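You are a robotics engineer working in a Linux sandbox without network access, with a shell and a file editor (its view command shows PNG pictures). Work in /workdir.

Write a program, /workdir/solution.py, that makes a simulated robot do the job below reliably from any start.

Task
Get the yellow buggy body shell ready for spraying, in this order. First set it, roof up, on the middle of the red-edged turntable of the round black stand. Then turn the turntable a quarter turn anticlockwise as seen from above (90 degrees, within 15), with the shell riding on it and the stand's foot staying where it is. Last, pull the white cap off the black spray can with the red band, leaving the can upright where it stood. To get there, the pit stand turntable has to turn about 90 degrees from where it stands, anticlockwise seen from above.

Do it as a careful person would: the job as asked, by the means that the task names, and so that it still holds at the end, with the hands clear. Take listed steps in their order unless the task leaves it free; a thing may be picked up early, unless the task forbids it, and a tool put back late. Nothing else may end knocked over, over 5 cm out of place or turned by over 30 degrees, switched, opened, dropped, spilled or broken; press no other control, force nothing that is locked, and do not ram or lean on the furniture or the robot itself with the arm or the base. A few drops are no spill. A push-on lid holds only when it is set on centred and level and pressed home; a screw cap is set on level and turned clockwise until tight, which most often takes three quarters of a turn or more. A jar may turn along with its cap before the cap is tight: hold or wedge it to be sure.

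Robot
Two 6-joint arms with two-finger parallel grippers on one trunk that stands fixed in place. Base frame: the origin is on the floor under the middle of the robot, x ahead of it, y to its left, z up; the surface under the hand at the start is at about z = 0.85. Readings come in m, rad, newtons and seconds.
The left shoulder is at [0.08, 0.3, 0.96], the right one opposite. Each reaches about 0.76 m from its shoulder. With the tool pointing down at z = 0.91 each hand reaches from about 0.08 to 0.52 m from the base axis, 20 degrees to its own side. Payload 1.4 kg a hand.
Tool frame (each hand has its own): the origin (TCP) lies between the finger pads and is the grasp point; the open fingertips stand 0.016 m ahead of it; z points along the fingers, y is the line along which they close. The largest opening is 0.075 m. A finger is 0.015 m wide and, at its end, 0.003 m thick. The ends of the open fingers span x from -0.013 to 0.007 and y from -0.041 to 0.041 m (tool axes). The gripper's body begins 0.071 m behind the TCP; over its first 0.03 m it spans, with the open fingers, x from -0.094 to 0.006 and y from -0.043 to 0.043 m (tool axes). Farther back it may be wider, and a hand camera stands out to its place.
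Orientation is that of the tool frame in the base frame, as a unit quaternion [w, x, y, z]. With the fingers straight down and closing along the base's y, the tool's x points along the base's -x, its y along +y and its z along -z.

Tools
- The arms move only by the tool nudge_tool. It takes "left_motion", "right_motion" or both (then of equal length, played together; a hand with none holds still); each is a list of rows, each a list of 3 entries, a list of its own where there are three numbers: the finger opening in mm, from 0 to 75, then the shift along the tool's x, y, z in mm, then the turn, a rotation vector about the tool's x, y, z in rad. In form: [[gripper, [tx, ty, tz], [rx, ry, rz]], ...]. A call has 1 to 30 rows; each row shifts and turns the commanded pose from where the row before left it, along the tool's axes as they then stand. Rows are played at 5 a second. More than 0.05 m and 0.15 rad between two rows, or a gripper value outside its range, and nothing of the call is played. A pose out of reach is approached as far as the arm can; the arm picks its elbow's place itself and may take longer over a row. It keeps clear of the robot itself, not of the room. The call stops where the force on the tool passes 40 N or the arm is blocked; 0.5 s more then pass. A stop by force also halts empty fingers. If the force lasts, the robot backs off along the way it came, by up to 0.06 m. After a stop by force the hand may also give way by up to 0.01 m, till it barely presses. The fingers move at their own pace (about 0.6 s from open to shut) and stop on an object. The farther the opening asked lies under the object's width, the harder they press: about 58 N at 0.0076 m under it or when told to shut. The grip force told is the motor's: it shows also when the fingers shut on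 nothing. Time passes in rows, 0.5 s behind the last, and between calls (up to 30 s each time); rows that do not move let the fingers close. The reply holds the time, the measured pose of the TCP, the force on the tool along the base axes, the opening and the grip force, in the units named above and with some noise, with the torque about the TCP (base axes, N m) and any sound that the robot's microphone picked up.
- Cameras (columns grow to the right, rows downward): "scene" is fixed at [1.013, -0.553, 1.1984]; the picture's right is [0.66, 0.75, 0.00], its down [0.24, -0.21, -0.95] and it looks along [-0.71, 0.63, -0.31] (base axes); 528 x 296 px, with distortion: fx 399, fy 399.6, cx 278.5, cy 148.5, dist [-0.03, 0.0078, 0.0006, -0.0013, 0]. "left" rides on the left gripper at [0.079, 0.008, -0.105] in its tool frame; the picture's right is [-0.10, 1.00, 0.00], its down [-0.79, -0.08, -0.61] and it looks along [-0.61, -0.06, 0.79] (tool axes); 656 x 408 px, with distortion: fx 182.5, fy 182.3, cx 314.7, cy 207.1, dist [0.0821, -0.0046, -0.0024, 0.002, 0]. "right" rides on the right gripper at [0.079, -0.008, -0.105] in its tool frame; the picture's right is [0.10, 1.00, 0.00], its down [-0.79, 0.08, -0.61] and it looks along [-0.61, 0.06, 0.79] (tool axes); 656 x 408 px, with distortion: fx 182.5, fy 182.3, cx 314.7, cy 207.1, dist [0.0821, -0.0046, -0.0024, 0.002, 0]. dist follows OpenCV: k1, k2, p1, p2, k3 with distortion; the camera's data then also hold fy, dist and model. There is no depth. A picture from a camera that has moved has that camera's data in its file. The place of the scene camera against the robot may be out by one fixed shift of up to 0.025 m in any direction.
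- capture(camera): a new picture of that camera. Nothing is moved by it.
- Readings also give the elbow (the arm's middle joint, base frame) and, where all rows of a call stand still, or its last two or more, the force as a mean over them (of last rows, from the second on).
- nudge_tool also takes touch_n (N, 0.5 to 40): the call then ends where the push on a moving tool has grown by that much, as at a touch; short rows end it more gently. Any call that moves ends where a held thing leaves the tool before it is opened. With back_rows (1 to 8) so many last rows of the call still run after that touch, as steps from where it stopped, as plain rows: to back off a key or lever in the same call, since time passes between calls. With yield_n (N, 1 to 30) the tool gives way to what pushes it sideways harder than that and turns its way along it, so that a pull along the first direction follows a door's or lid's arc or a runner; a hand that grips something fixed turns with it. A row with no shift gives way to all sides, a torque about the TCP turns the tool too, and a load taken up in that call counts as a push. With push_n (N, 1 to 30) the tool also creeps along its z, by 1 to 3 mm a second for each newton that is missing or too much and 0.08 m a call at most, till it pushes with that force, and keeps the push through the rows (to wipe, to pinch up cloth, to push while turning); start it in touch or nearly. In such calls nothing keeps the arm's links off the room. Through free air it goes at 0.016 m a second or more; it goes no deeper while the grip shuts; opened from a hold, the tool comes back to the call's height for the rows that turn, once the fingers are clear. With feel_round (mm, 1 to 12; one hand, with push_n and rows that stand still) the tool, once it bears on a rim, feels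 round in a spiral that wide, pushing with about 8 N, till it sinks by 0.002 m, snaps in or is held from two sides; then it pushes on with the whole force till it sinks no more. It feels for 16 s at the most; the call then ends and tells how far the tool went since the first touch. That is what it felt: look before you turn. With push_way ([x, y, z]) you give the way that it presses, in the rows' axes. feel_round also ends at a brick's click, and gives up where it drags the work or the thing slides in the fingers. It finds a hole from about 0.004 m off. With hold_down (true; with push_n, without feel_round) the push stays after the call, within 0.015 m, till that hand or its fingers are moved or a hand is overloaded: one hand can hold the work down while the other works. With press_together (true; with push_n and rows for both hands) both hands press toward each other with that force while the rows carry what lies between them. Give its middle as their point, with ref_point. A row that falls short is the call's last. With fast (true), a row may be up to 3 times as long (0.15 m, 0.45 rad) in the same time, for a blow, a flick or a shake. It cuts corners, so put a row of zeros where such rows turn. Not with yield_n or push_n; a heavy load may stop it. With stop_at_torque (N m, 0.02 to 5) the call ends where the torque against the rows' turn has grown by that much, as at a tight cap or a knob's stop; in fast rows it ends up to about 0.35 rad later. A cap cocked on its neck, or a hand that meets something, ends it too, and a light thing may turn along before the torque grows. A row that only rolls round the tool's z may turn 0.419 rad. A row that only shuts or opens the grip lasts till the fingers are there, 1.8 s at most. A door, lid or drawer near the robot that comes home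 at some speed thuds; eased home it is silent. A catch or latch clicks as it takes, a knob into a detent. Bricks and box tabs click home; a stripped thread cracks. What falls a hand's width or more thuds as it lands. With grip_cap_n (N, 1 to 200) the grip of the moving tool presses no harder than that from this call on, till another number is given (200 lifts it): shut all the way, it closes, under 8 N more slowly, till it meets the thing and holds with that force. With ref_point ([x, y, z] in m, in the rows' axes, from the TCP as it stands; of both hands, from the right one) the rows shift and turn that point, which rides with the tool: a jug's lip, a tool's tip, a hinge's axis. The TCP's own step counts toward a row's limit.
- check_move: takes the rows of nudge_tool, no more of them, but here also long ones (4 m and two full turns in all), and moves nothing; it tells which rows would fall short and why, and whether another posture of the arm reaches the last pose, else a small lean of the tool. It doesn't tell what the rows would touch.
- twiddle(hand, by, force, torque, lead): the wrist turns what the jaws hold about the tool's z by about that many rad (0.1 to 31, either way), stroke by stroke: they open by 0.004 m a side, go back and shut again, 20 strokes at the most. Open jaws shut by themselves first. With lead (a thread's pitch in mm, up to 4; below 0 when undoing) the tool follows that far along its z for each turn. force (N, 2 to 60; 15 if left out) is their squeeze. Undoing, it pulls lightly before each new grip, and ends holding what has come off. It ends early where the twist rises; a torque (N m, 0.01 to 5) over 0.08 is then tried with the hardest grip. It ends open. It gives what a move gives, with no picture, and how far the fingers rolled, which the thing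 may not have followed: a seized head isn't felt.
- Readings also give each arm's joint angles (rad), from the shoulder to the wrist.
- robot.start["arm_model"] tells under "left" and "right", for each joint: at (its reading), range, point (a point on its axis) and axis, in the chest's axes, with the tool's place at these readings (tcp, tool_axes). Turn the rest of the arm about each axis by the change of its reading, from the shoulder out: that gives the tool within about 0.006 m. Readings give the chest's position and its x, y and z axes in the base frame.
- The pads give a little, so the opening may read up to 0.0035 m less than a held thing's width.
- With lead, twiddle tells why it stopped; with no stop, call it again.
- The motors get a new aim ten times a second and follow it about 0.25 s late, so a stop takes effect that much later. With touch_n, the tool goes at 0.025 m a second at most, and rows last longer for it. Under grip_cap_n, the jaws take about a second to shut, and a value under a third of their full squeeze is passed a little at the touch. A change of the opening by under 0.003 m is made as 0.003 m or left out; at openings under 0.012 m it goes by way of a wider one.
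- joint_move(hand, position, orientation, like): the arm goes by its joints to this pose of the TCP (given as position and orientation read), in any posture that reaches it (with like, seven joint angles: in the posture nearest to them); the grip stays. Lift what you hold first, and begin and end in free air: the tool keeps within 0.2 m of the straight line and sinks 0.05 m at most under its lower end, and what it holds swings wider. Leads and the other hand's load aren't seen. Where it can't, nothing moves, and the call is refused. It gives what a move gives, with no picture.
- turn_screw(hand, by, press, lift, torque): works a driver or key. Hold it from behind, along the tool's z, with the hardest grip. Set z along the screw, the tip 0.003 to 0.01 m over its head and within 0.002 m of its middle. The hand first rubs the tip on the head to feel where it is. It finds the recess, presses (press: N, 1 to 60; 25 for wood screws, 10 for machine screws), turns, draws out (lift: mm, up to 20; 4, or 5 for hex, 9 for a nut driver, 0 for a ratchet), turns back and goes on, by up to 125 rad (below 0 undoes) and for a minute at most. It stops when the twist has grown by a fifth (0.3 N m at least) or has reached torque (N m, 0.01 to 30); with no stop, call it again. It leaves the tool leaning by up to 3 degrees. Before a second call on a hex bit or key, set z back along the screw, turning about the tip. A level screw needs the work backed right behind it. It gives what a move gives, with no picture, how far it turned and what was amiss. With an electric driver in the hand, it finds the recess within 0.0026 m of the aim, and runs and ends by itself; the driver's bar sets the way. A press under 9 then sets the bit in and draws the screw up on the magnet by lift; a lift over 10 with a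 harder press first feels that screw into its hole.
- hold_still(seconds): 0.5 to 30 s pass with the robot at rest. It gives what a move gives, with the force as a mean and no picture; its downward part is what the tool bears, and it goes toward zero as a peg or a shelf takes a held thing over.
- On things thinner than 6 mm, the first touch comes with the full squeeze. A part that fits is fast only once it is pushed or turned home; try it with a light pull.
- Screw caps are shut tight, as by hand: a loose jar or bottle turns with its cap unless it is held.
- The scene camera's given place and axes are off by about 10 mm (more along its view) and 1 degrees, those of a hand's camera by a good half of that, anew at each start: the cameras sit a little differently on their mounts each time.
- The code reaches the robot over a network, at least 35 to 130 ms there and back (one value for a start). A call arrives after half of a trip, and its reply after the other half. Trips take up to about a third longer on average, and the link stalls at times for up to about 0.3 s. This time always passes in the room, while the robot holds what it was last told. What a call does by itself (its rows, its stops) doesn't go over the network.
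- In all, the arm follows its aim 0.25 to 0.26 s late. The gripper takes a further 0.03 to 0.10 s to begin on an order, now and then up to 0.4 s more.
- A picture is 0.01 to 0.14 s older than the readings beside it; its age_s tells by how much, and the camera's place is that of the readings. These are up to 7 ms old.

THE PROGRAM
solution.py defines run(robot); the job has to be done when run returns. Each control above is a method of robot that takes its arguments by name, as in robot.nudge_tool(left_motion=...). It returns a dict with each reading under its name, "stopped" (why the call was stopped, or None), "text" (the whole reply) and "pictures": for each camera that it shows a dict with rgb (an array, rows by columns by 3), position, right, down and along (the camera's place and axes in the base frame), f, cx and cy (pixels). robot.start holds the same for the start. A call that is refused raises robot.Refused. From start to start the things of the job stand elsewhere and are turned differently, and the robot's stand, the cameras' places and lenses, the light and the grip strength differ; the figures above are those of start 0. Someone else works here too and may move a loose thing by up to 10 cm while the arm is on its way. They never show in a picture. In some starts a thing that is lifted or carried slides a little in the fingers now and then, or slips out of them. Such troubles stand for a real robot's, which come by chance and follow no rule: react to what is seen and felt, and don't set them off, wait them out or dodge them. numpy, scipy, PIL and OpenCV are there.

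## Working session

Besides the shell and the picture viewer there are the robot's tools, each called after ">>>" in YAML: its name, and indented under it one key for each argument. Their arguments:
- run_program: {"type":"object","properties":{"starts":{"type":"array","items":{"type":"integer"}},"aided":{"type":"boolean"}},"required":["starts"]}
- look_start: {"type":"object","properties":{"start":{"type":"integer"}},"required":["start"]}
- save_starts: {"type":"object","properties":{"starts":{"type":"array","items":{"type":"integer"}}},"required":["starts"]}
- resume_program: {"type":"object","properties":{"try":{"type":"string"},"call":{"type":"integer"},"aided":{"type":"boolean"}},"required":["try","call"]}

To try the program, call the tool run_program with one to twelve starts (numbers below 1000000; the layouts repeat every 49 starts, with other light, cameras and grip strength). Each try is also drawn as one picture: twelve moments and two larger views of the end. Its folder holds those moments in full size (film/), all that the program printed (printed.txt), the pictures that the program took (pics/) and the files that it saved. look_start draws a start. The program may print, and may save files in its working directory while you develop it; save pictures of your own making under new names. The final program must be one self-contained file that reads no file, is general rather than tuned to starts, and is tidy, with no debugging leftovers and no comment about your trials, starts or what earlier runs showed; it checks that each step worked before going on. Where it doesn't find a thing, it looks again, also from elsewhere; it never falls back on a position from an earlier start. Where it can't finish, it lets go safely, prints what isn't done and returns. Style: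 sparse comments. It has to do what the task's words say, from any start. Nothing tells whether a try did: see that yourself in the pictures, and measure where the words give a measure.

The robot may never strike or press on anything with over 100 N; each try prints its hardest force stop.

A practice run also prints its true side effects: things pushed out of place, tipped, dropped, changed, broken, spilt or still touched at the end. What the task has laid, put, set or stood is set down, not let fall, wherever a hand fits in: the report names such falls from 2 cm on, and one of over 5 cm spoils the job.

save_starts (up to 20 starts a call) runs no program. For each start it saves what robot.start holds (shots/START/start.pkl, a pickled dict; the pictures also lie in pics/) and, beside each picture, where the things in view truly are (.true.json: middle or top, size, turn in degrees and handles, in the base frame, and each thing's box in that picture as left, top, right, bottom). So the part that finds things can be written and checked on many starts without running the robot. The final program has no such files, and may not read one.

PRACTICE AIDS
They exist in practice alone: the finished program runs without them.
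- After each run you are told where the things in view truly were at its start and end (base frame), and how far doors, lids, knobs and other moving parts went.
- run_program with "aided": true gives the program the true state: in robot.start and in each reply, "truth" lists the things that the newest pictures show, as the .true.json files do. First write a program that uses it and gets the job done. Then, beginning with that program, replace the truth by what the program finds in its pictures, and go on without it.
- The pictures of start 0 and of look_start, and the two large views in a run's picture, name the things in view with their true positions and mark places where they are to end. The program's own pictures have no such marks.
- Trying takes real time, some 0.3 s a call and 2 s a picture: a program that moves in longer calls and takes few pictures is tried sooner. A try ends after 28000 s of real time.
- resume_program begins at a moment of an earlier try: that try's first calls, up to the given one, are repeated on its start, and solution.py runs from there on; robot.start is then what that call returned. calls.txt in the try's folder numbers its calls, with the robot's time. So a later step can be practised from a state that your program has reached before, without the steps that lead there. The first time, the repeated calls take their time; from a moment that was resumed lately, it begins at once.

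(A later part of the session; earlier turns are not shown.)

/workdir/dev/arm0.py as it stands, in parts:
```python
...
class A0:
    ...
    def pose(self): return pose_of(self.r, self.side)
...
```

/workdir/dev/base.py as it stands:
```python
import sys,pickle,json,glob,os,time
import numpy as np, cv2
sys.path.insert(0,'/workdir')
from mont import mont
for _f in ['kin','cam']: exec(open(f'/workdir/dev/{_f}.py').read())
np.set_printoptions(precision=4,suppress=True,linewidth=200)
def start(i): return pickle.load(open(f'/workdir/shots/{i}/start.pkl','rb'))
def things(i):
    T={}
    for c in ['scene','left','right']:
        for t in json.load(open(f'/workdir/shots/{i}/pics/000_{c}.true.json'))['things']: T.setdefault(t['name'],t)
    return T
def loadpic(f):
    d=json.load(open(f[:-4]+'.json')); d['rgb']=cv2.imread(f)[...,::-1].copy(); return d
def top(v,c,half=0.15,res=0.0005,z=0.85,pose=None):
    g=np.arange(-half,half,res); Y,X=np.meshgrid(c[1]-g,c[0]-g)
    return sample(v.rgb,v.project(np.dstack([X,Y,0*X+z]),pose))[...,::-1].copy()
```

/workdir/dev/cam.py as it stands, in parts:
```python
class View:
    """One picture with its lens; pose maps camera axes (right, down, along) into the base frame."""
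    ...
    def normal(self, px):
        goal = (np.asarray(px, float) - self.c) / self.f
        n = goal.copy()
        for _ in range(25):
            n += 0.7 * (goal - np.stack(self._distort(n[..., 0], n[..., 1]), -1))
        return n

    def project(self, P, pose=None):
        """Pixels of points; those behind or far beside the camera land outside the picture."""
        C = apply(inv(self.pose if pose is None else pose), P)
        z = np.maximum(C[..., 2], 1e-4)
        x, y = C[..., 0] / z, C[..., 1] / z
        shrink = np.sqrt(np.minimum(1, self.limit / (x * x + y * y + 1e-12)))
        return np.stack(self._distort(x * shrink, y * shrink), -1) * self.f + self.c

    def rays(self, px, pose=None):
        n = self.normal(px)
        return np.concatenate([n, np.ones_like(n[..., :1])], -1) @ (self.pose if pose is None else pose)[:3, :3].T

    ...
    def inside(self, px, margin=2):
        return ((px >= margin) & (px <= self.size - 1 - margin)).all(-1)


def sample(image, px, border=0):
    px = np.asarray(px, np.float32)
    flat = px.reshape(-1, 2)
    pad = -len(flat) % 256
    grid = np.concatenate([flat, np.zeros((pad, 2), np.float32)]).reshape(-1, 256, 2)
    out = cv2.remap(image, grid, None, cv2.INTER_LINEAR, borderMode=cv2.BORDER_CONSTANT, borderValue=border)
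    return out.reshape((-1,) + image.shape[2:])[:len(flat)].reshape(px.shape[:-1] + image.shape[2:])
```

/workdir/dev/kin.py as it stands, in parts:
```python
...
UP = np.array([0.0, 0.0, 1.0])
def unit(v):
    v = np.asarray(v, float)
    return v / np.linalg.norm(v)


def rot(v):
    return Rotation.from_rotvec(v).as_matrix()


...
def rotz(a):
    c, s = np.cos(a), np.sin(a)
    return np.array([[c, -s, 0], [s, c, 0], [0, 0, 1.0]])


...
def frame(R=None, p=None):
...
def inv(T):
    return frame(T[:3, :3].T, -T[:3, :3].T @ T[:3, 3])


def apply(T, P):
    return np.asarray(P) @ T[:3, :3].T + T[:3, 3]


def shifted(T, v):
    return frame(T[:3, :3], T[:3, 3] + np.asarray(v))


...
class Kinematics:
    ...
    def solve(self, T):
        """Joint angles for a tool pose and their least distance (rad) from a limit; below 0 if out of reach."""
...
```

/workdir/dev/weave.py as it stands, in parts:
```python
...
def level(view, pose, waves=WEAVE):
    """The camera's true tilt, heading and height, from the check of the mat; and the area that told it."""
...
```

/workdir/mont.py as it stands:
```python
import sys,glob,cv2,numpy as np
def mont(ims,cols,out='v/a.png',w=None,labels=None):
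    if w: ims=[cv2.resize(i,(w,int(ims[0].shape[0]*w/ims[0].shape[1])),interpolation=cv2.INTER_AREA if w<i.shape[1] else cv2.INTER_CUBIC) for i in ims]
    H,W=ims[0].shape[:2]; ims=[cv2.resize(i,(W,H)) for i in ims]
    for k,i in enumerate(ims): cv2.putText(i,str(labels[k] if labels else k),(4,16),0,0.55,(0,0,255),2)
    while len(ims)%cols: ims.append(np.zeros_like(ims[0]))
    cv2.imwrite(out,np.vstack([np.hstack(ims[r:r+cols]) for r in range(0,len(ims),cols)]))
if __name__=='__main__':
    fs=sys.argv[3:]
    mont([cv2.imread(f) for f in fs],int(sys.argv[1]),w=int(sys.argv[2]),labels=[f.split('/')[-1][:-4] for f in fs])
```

View /workdir/v/a.png

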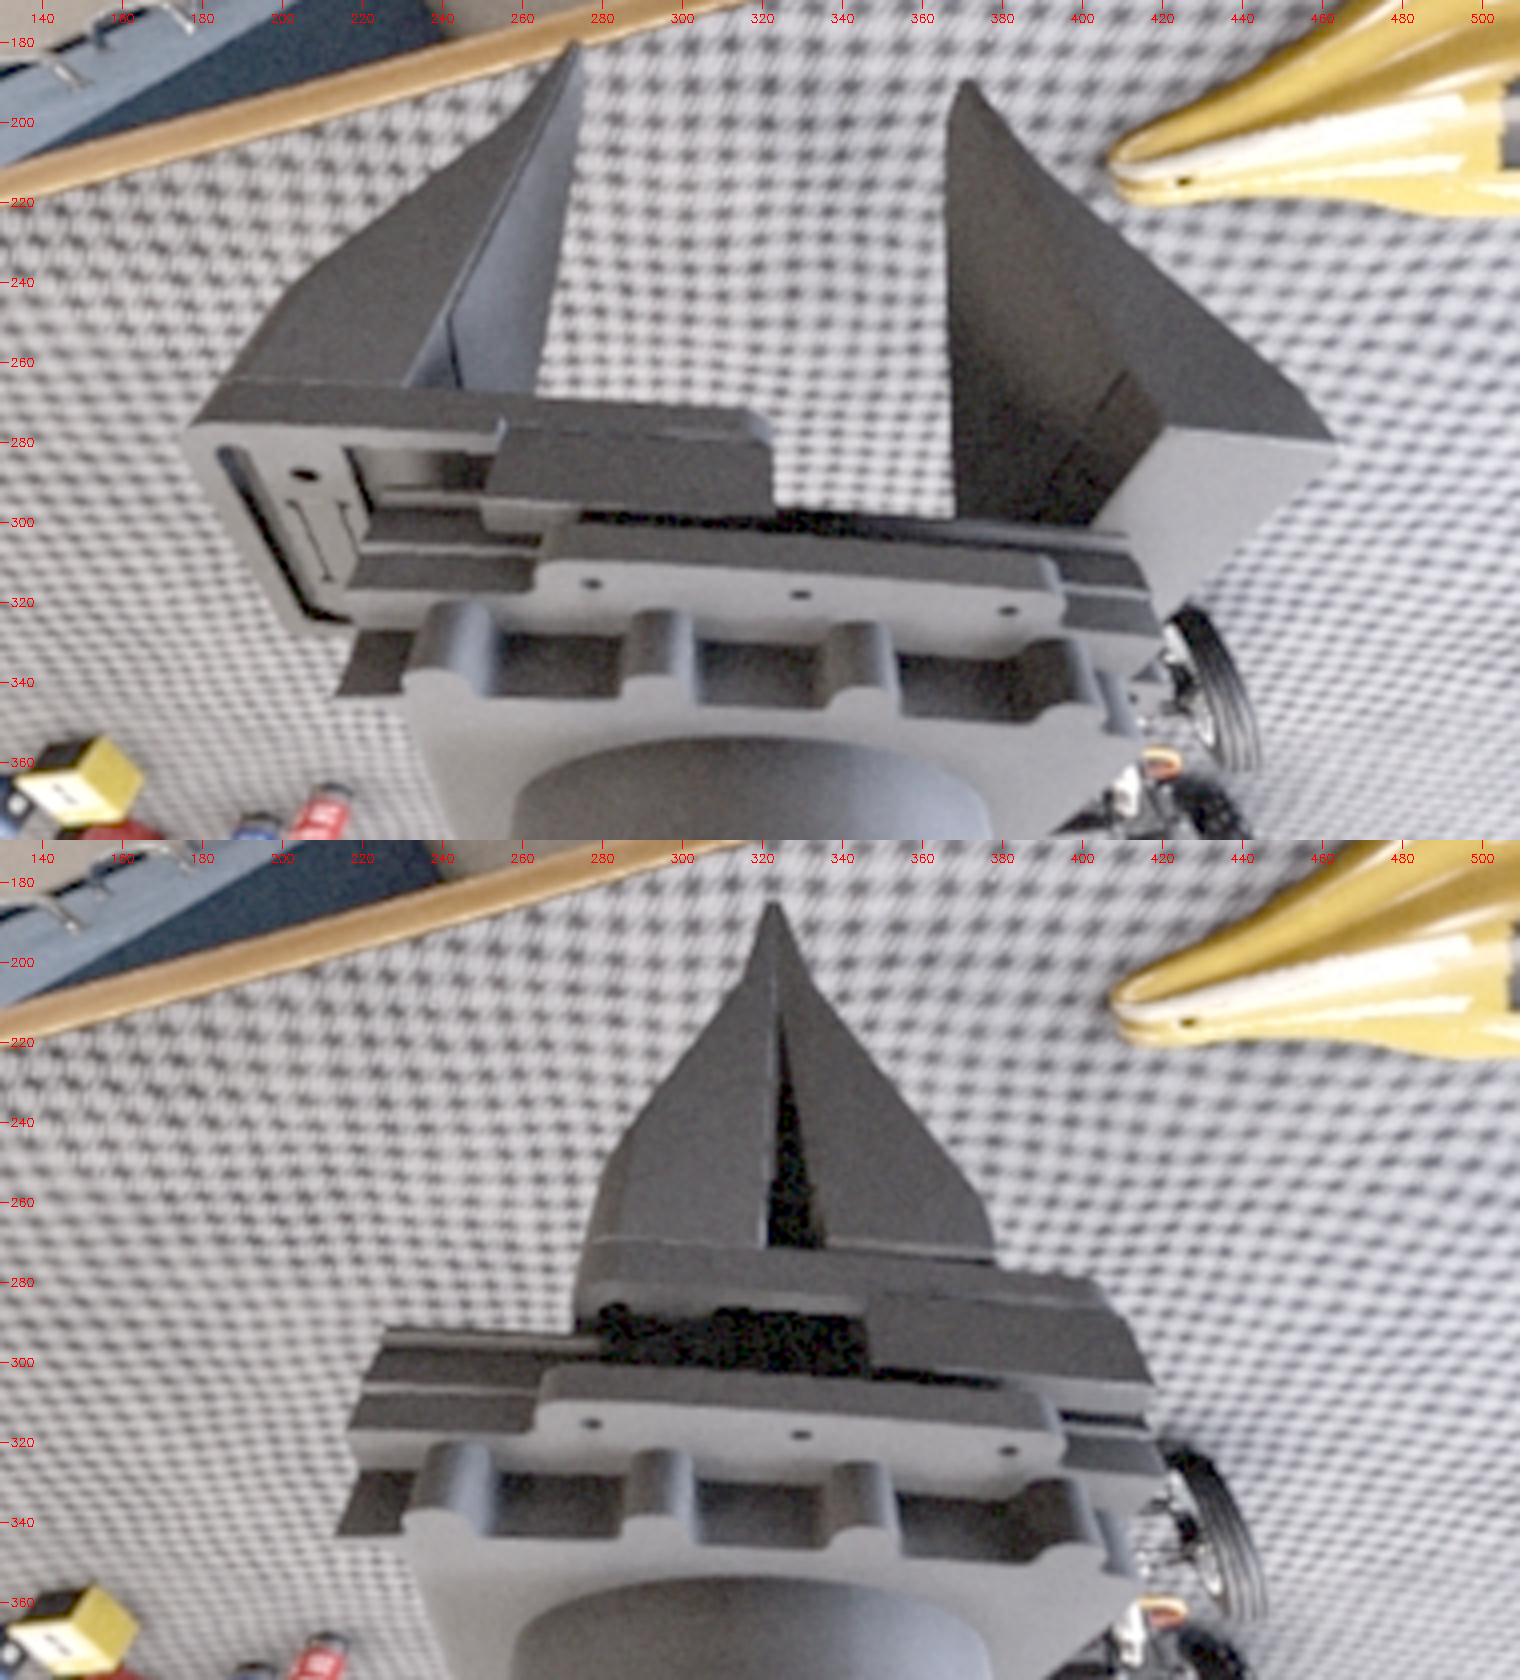

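```bash
cd /workdir; cat > dev/edges.py <<'E'
def nudge(T, x):
    return frame(rot(x[3:6]) @ T[:3, :3], T[:3, 3] + x[:3])


def find_edges(image, px, normal, span, soft=1.0):
    """Along each outward normal: offset (px) and height of the clearest drop of the image."""
    t = np.arange(-span - 2, span + 2.01, 0.5)
    tangent = normal[:, ::-1] * [1, -1]
    line = px[:, None] + normal[:, None] * t[:, None]
    profile = sum(sample(image, line + s * tangent[:, None]) for s in (-1, 0, 1)) / 3
    drop = -gaussian_filter1d(profile, 2 * soft, axis=1, order=1)[:, 3:-3] * 5 * soft
    t = t[3:-3]
    i = 1 + np.argmax((drop * (1 - 0.4 * (t / span) ** 2))[:, 1:-1], axis=1)
    a, b, c = (drop[np.arange(len(px)), i + k] for k in (-1, 0, 1))
    return t[i] + 0.25 * np.clip((a - c) / np.minimum(a - 2 * b + c, -1e-9), -1, 1), b


def fit_step(pixels, x, goal, normal, weight, sigma, scale):
    """Robust Gauss-Newton: the parameters, near 0 by sigma, that bring pixels(x) onto the edges at goal."""
    across = lambda x: ((pixels(x) - goal) * normal).sum(1)
    r = across(x)
    J = np.column_stack([(across(x + e * 1e-5) - r) / 1e-5 for e in np.eye(len(x))])
    prior = np.diag(1 / np.asarray(sigma) ** 2)
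    step = np.zeros(len(x))
    for _ in range(6):
        w = weight / (1 + ((r + J @ step) / scale) ** 2) ** 2 / scale ** 2
        step = -np.linalg.solve((J.T * w) @ J + prior, (J.T * w) @ r + prior @ x)
    return x + step, r + J @ step
E
sed -i 's/^import numpy as np, cv2/import numpy as np, cv2\nfrom scipy.ndimage import gaussian_filter1d/; s/\[.kin.,.cam.\]/["kin","cam","weave","edges"]/' dev/base.py
cat >> dev/base.py <<'E'
def pose_of(r, side):
    w, x, y, z = r[side + "_orientation"]
    return frame(Rotation.from_quat([x, y, z, w]).as_matrix(), r[side + "_position"])
def nominal(side):
    s=1 if side=='left' else -1
    return frame(Rotation.from_matrix(np.array([[-0.098*s,-0.7872,-0.6088],[0.9952,-0.0775*s,-0.0605*s],[0,-0.6118,0.791]])).as_matrix(),[0.079,0.008*s,-0.105])
E
cat > dev/fing_ba.py <<'E'
exec(open('dev/base.py').read())
from scipy.optimize import least_squares
from scipy.sparse import lil_matrix
# initial model from hand-picked pixels of start 37
L=pickle.load(open('runs/006_start37/log.pkl','rb')); v=View(L[0]['pictures']['right']); M=nominal('right')
def tri(pl,pr,M):
    f=lambda p:np.r_[v.project(np.array([p[0],-p[1],p[2]]),M)-pl,v.project(p,M)-pr]
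    return least_squares(f,[0,.05,-.02]).x
f=lambda t:np.r_[v.project(np.array([.004,-.038,.016]),shifted(M,t))-[273,179.5],v.project(np.array([.004,.038,.016]),shifted(M,t))-[371.5,189]]
t=least_squares(f,[0,0,0]).x; M37=shifted(M,t); print('t',t)
outer=np.array([[.004,.0385,.016],tri([255,200],[386,210],M37),tri([201,241],[449,262],M37),tri([176,277],[464,281],M37)])
def onin(p):
    d=v.rays(np.array(p,float),M37); return M37[:3,3]+d*(0.0375-M37[1,3])/d[1]
inner=np.array([onin([369,191]),onin([366,203]),onin([367,265])])
print(outer,inner)
V0=np.vstack([outer,inner]); V0[:,1]-=0.0375
SEG=[(0,1,5,1),(1,2,14,1),(2,3,6,1),(4,5,3,-1),(5,6,12,-1)]
def outline(V,opening):
    P=[];D=[]
    for s in (1,-1):
        for a,b,n,o in SEG:
            u=(np.arange(n)+.5)[:,None]/n
            P.append((V[a]+(V[b]-V[a])*u+[0,opening/2,0])*[1,s,1]); D.append(np.tile((V[b]-V[a])*[1,s,1]*o*s,(n,1)))
    return np.vstack(P),np.vstack(D)
def normals(v,P,D,M):
    px=v.project(P,M); t=v.project(P+D*0.01,M)-px; t/=np.linalg.norm(t,axis=1,keepdims=True)
    return px,t[:,::-1]*[1,-1]
groups=[]
for i in range(60):
    s=start(i)
    for c in ['left','right']: groups.append((c,[(View(s['pictures'][c]),s[c+'_opening'])]))
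for r in [7,45,37]:
    L=pickle.load(open(f'runs/006_start{r}/log.pkl','rb'))
    groups.append(('right',[(View(L[k]['pictures']['right']),o) for k,o in enumerate([.075,.05,.025,0.0])]+[(View(a['pictures']['right']),.075) for a in L if a['tag'] in('far','stand') and 'right' in a['pictures']]))
    groups.append(('left',[(View(a['pictures']['left']),.075) for a in L if 'left' in a['pictures']]))
dark=lambda v:-np.log(cv2.GaussianBlur(v.rgb.astype(np.float32).mean(2),(0,0),0.5)+12)
X=[]
g=np.arange(-.016,.0161,.002); G=np.stack(np.meshgrid(g,g,g),-1).reshape(-1,3)
for c,views in groups:
    v,o=views[0]; P,D=outline(V0,o); M=nominal(c); _,n=normals(v,P,D,M); im=dark(v)
    px=v.project(P[None]-G[:,None],M)
    sc=np.clip(sample(im,px-2.5*n)-sample(im,px+2.5*n),-.3,.6).mean(1)
    X.append(np.r_[G[sc.argmax()],0,0,0])
X=np.array(X); V=V0.copy()
for it in range(7):
    obs=[]
    for gi,(c,views) in enumerate(groups):
        for v,o in views:
            P,D=outline(V,o); px,n=normals(v,P,D,nudge(nominal(c),X[gi]))
            d,h=find_edges(dark(v),px,n,5 if it<3 else 3)
            w=np.clip(h/0.5,0,1)
            if o<0.03: w=w*np.concatenate([np.full(s[2],s[3]>0) for s in SEG]*2)
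            obs.append((gi,c,v,o,px+n*d[:,None],n,w*(3 if o<0.07 else 1)))
    def res(o_,V,x):
        gi,c,v,o,goal,n,w=o_
        return ((v.project(outline(V,o)[0],nudge(nominal(c),x))-goal)*n).sum(1)
    for gn in range(2):
        nV=V.size; N=nV+X.size; H=np.zeros((N,N)); b=np.zeros(N); allr=[]
        for o_ in obs:
            gi=o_[0]; r=res(o_,V,X[gi]); w=o_[6]/(1+(r/1.0)**2)**2/0.5**2/3; allr.append(r)
            J=np.column_stack([(res(o_,V+1e-5*e.reshape(V.shape),X[gi])-r)/1e-5 for e in np.eye(nV)]+[(res(o_,V,X[gi]+1e-5*e)-r)/1e-5 for e in np.eye(6)])
            ix=np.r_[np.arange(nV),nV+6*gi+np.arange(6)]
            H[np.ix_(ix,ix)]+=(J.T*w)@J; b[ix]+=(J.T*w)@r
        sV=np.full(V.shape,0.004); sV[0,2]=1e-4; 
        pr=1/np.r_[sV.ravel(),np.tile([.005]*3+[.008]*3,len(X))]**2
        cur=np.r_[(V-V0).ravel(),X.ravel()]
        st=-np.linalg.solve(H+np.diag(pr),b+pr*cur); V=V+st[:nV].reshape(V.shape); X=X+st[nV:].reshape(X.shape)
    print(it,np.median(np.abs(np.concatenate(allr))))
print(V*1000); print('mean',X.mean(0)*1000,'std',X.std(0)*1000,'max',np.abs(X).max(0)*1000)
pickle.dump((V,X),open('dev/fing.pkl','wb'))
ims=[]
for gi in [3,9,4,120,121,124]:
    c,views=groups[gi]; v,o=views[-1 if gi!=124 else 2]; im=(255*(v.rgb[...,::-1]/255.)**0.55).astype(np.uint8)
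    im=cv2.resize(im[160:330,130:500],None,fx=2,fy=2,interpolation=cv2.INTER_CUBIC)
    for u in (v.project(outline(V,o)[0],nudge(nominal(c),X[gi]))-[130,160]+.5)*2-.5: cv2.circle(im,tuple(int(round(a)) for a in u),1,(0,0,255),-1)
    ims.append(im)
mont(ims,2)
E
time python3 dev/fing_ba.py
```

```text
t [-0.0036 -0.0054 -0.0011]
[[ 0.004   0.0385  0.016 ]
 [-0.0069  0.0493  0.0039]
 [ 0.0062  0.058  -0.0493]
 [-0.009   0.0703 -0.0537]] [[ 0.0004  0.0375  0.0179]
 [-0.01    0.0375  0.0158]
 [-0.0399  0.0375 -0.0227]]
0 0.5350972186472874
1 0.2911440568846827
2 0.23142770648032313
3 0.21525872257476314
4 0.21714463634087888
5 0.2196289321603166
6 0.22130716559548647
[[  6.4596   1.7334  16.0001]
 [  5.0722   7.6546 -10.9689]
 [  6.1477  22.9291 -50.6449]
 [  7.6063  22.1924 -57.2216]
 [  0.5219   0.9568  17.3449]
 [ -7.3107  -0.0471  12.6024]
 [-38.9451   1.5863 -23.0276]]
mean [-0.4328 -0.0336  0.2921 -1.1101 -0.0297  0.1383] std [4.9926 3.7351 5.9328 5.4799 4.3697 3.3871] max [13.0774 10.4637 18.4521 18.6185 19.2361 12.253 ]
real	0m29.708s
user	0m29.439s
sys	0m0.607s
```

View /workdir/v/a.png

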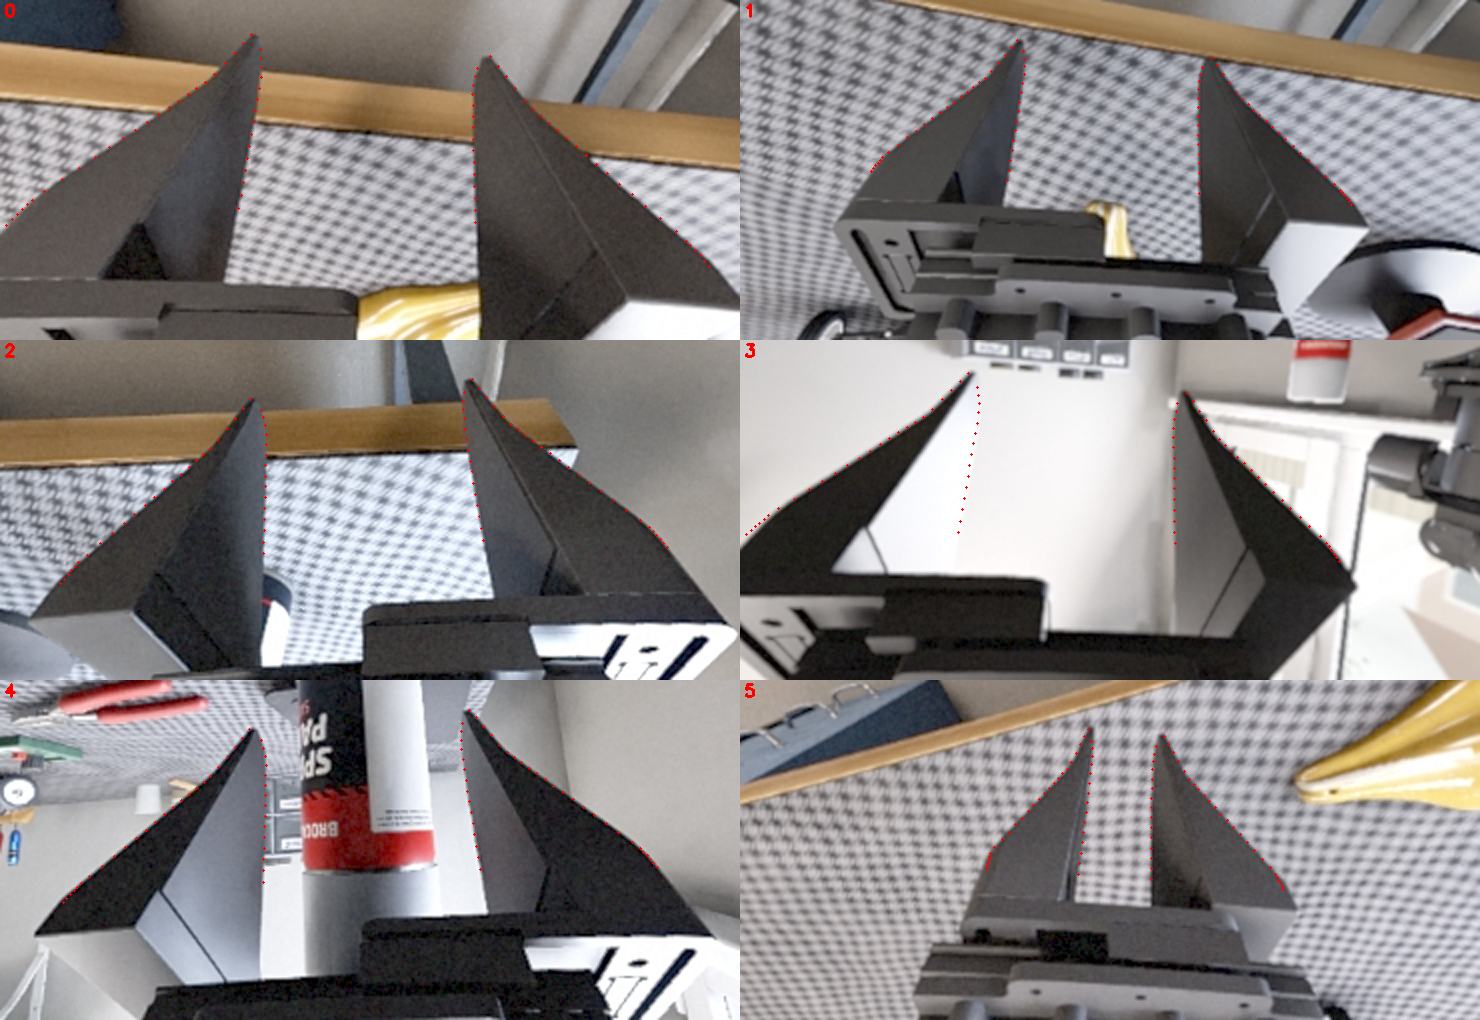

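```bash
cd /workdir; sed -i 's/^WEAVE = .*/WEAVE = np.array([[80.4, -27.3], [27.3, 80.4]])/' dev/weave.py; cat > dev/t8.py <<'E'
exec(open('dev/base.py').read())
def persp(v,pose,target,fov,size=560):
    z=unit(np.array(target)-pose[:3,3]); x=unit(np.cross(z,UP)); y=np.cross(z,x)
    g=np.linspace(-fov,fov,size); A,B=np.meshgrid(g,g)
    P=pose[:3,3]+0.2*(z+A[...,None]*x+B[...,None]*y)
    im=cv2.remap(v.rgb,v.project(P,pose).astype(np.float32),None,cv2.INTER_CUBIC)
    return (255*(im[...,::-1]/255.)**0.7).astype(np.uint8)
if __name__=='__main__':
    ims=[]
    for n in ['037','041']:
        v=View(loadpic(f'runs/005_start0/pics/{n}_right.png')); pose=level(v,v.pose)[0]
        ims.append(persp(v,pose,[.52,-.05,.885],0.55 if n=='037' else 0.35))
    L=pickle.load(open('runs/006_start7/log.pkl','rb'))
    v=View([a for a in L if a['tag']=='stand'][1]['pictures']['right']); ims.append(persp(v,level(v,v.pose)[0],[.57,-.05,.885],0.55))
    for r,k,c in [(7,2,[.605,.251,.95]),(45,1,[.568,.268,.95]),(37,3,[.481,.243,.95])]:
        L=pickle.load(open(f'runs/006_start{r}/log.pkl','rb'))
        v=View([a for a in L if a['tag']=='can'][k]['pictures']['left']); ims.append(persp(v,level(v,v.pose)[0],c,0.7))
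    mont(ims,3)
E
python3 dev/t8.py
```

```text
(no output)
```

View /workdir/v/a.png

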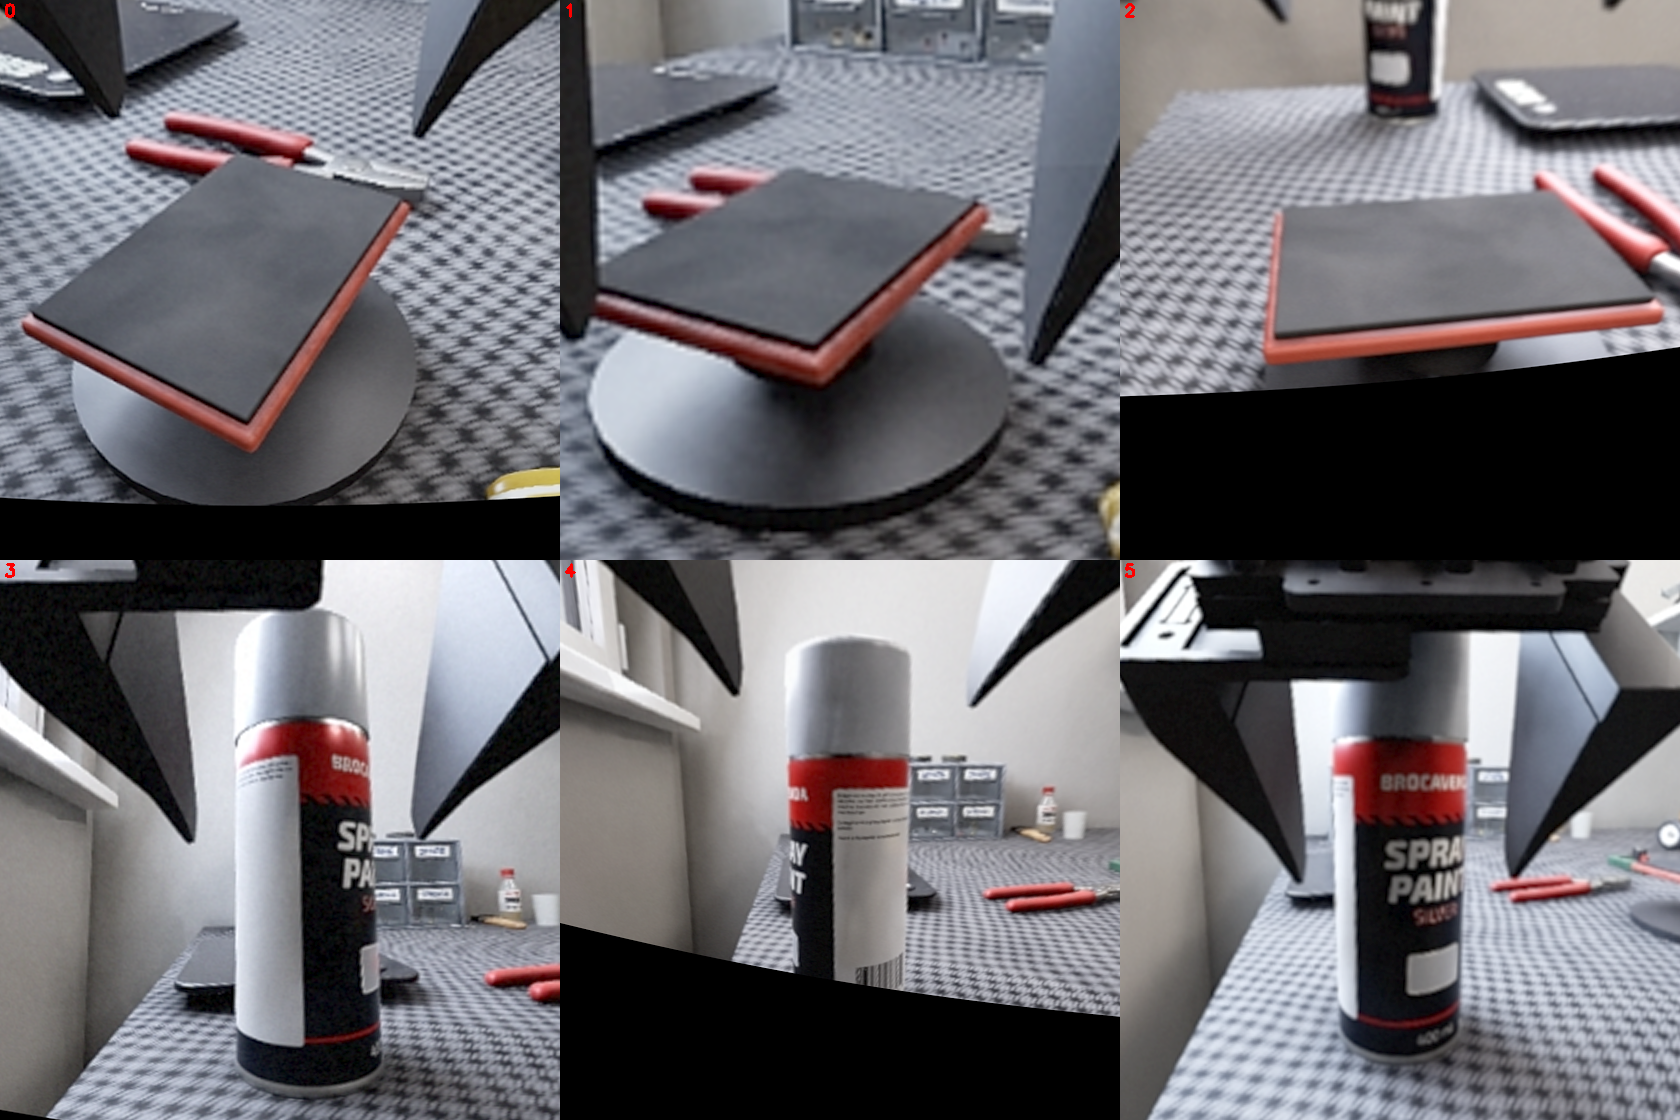

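```bash
cd /workdir; cat > dev/shelldata.py <<'E'
def shell_views():
    if os.path.exists('dev/sv.pkl'): return [(n,View(p),a,b) for n,p,a,b in pickle.load(open('dev/sv.pkl','rb'))]
    out=[]
    for d,st in [('005_start0',0),('006_start7',7),('006_start45',45),('006_start37',37)]:
        t=things(st)['buggy body shell']; S=frame(rotz(np.radians(t['yaw']-90)),[*t['centre'][:2],0.85])
        for f in sorted(glob.glob(f'runs/{d}/pics/*right.png')):
            p=loadpic(f); v=View(p); pose,area,_=level(v,v.pose)
            c=apply(S,[0,0,.02])
            if np.linalg.norm(c-pose[:3,3])<0.27 and v.inside(v.project(c,pose)) and area>0.03: out.append((f'{st}_{f[-13:-10]}',p,pose,S))
    pickle.dump(out,open('dev/sv.pkl','wb')); return shell_views()
E
cat > dev/t9.py <<'E'
exec(open('dev/base.py').read()); exec(open('dev/shelldata.py').read())
SV=shell_views(); print(len(SV))
def ortho(v,pose,S,mode,lev):
    s=np.arange(-.12,.12,.0003)
    if mode=='top': A,B=np.meshgrid(s,-np.arange(-.06,.06,.0003)); P=np.dstack([A,B,0*A+lev])
    else: A,B=np.meshgrid(s,0.07-np.arange(0,.12,.0003)); P=np.dstack([A,0*A+lev,B])
    im=cv2.remap(v.rgb,v.project(apply(S,P),pose).astype(np.float32),None,cv2.INTER_CUBIC)[...,::-1].copy()
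    for a in range(-100,101,20):
        x=int((a+120)/.3); cv2.line(im,(x,0),(x,400),(255,0,0),1); cv2.putText(im,str(a),(x+2,395),0,.4,(0,0,255),1)
    for b in range(-40,61,20):
        y=int(((60 if mode=='top' else 70)-b)/.3); cv2.line(im,(0,y),(800,y),(255,0,0),1); cv2.putText(im,str(b),(2,y-2),0,.4,(0,0,255),1)
    return im
C=[(n,apply(inv(S),pose[:3,3]),v,pose,S) for n,v,pose,S in SV]
full=lambda c:c[2].inside(c[2].project(apply(c[4],[[.1,0,0],[-.1,0,.04],[0,.04,0],[0,-.04,0]]),c[3])).all()
tops=sorted([c for c in C if full(c)],key=lambda c:np.hypot(c[1][0]*.5,c[1][1])/c[1][2])[:2]
sides=sorted([c for c in C if full(c)],key=lambda c:np.hypot(c[1][0]*.5,c[1][2])/abs(c[1][1]))[:2]
for c in tops+sides: print(c[0],c[1])
mont([ortho(*c[2:],'top',l) for c in tops for l in (0.003,0.035)]+[ortho(*c[2:],'side',0) for c in sides],2)
E
python3 dev/t9.py
```

```text
44
0_022 [ 0.0839 -0.0069  0.1828]
0_028 [-0.0669  0.042   0.1852]
0_000 [0.0263 0.2321 0.1347]
0_004 [0.0264 0.232  0.1347]
```

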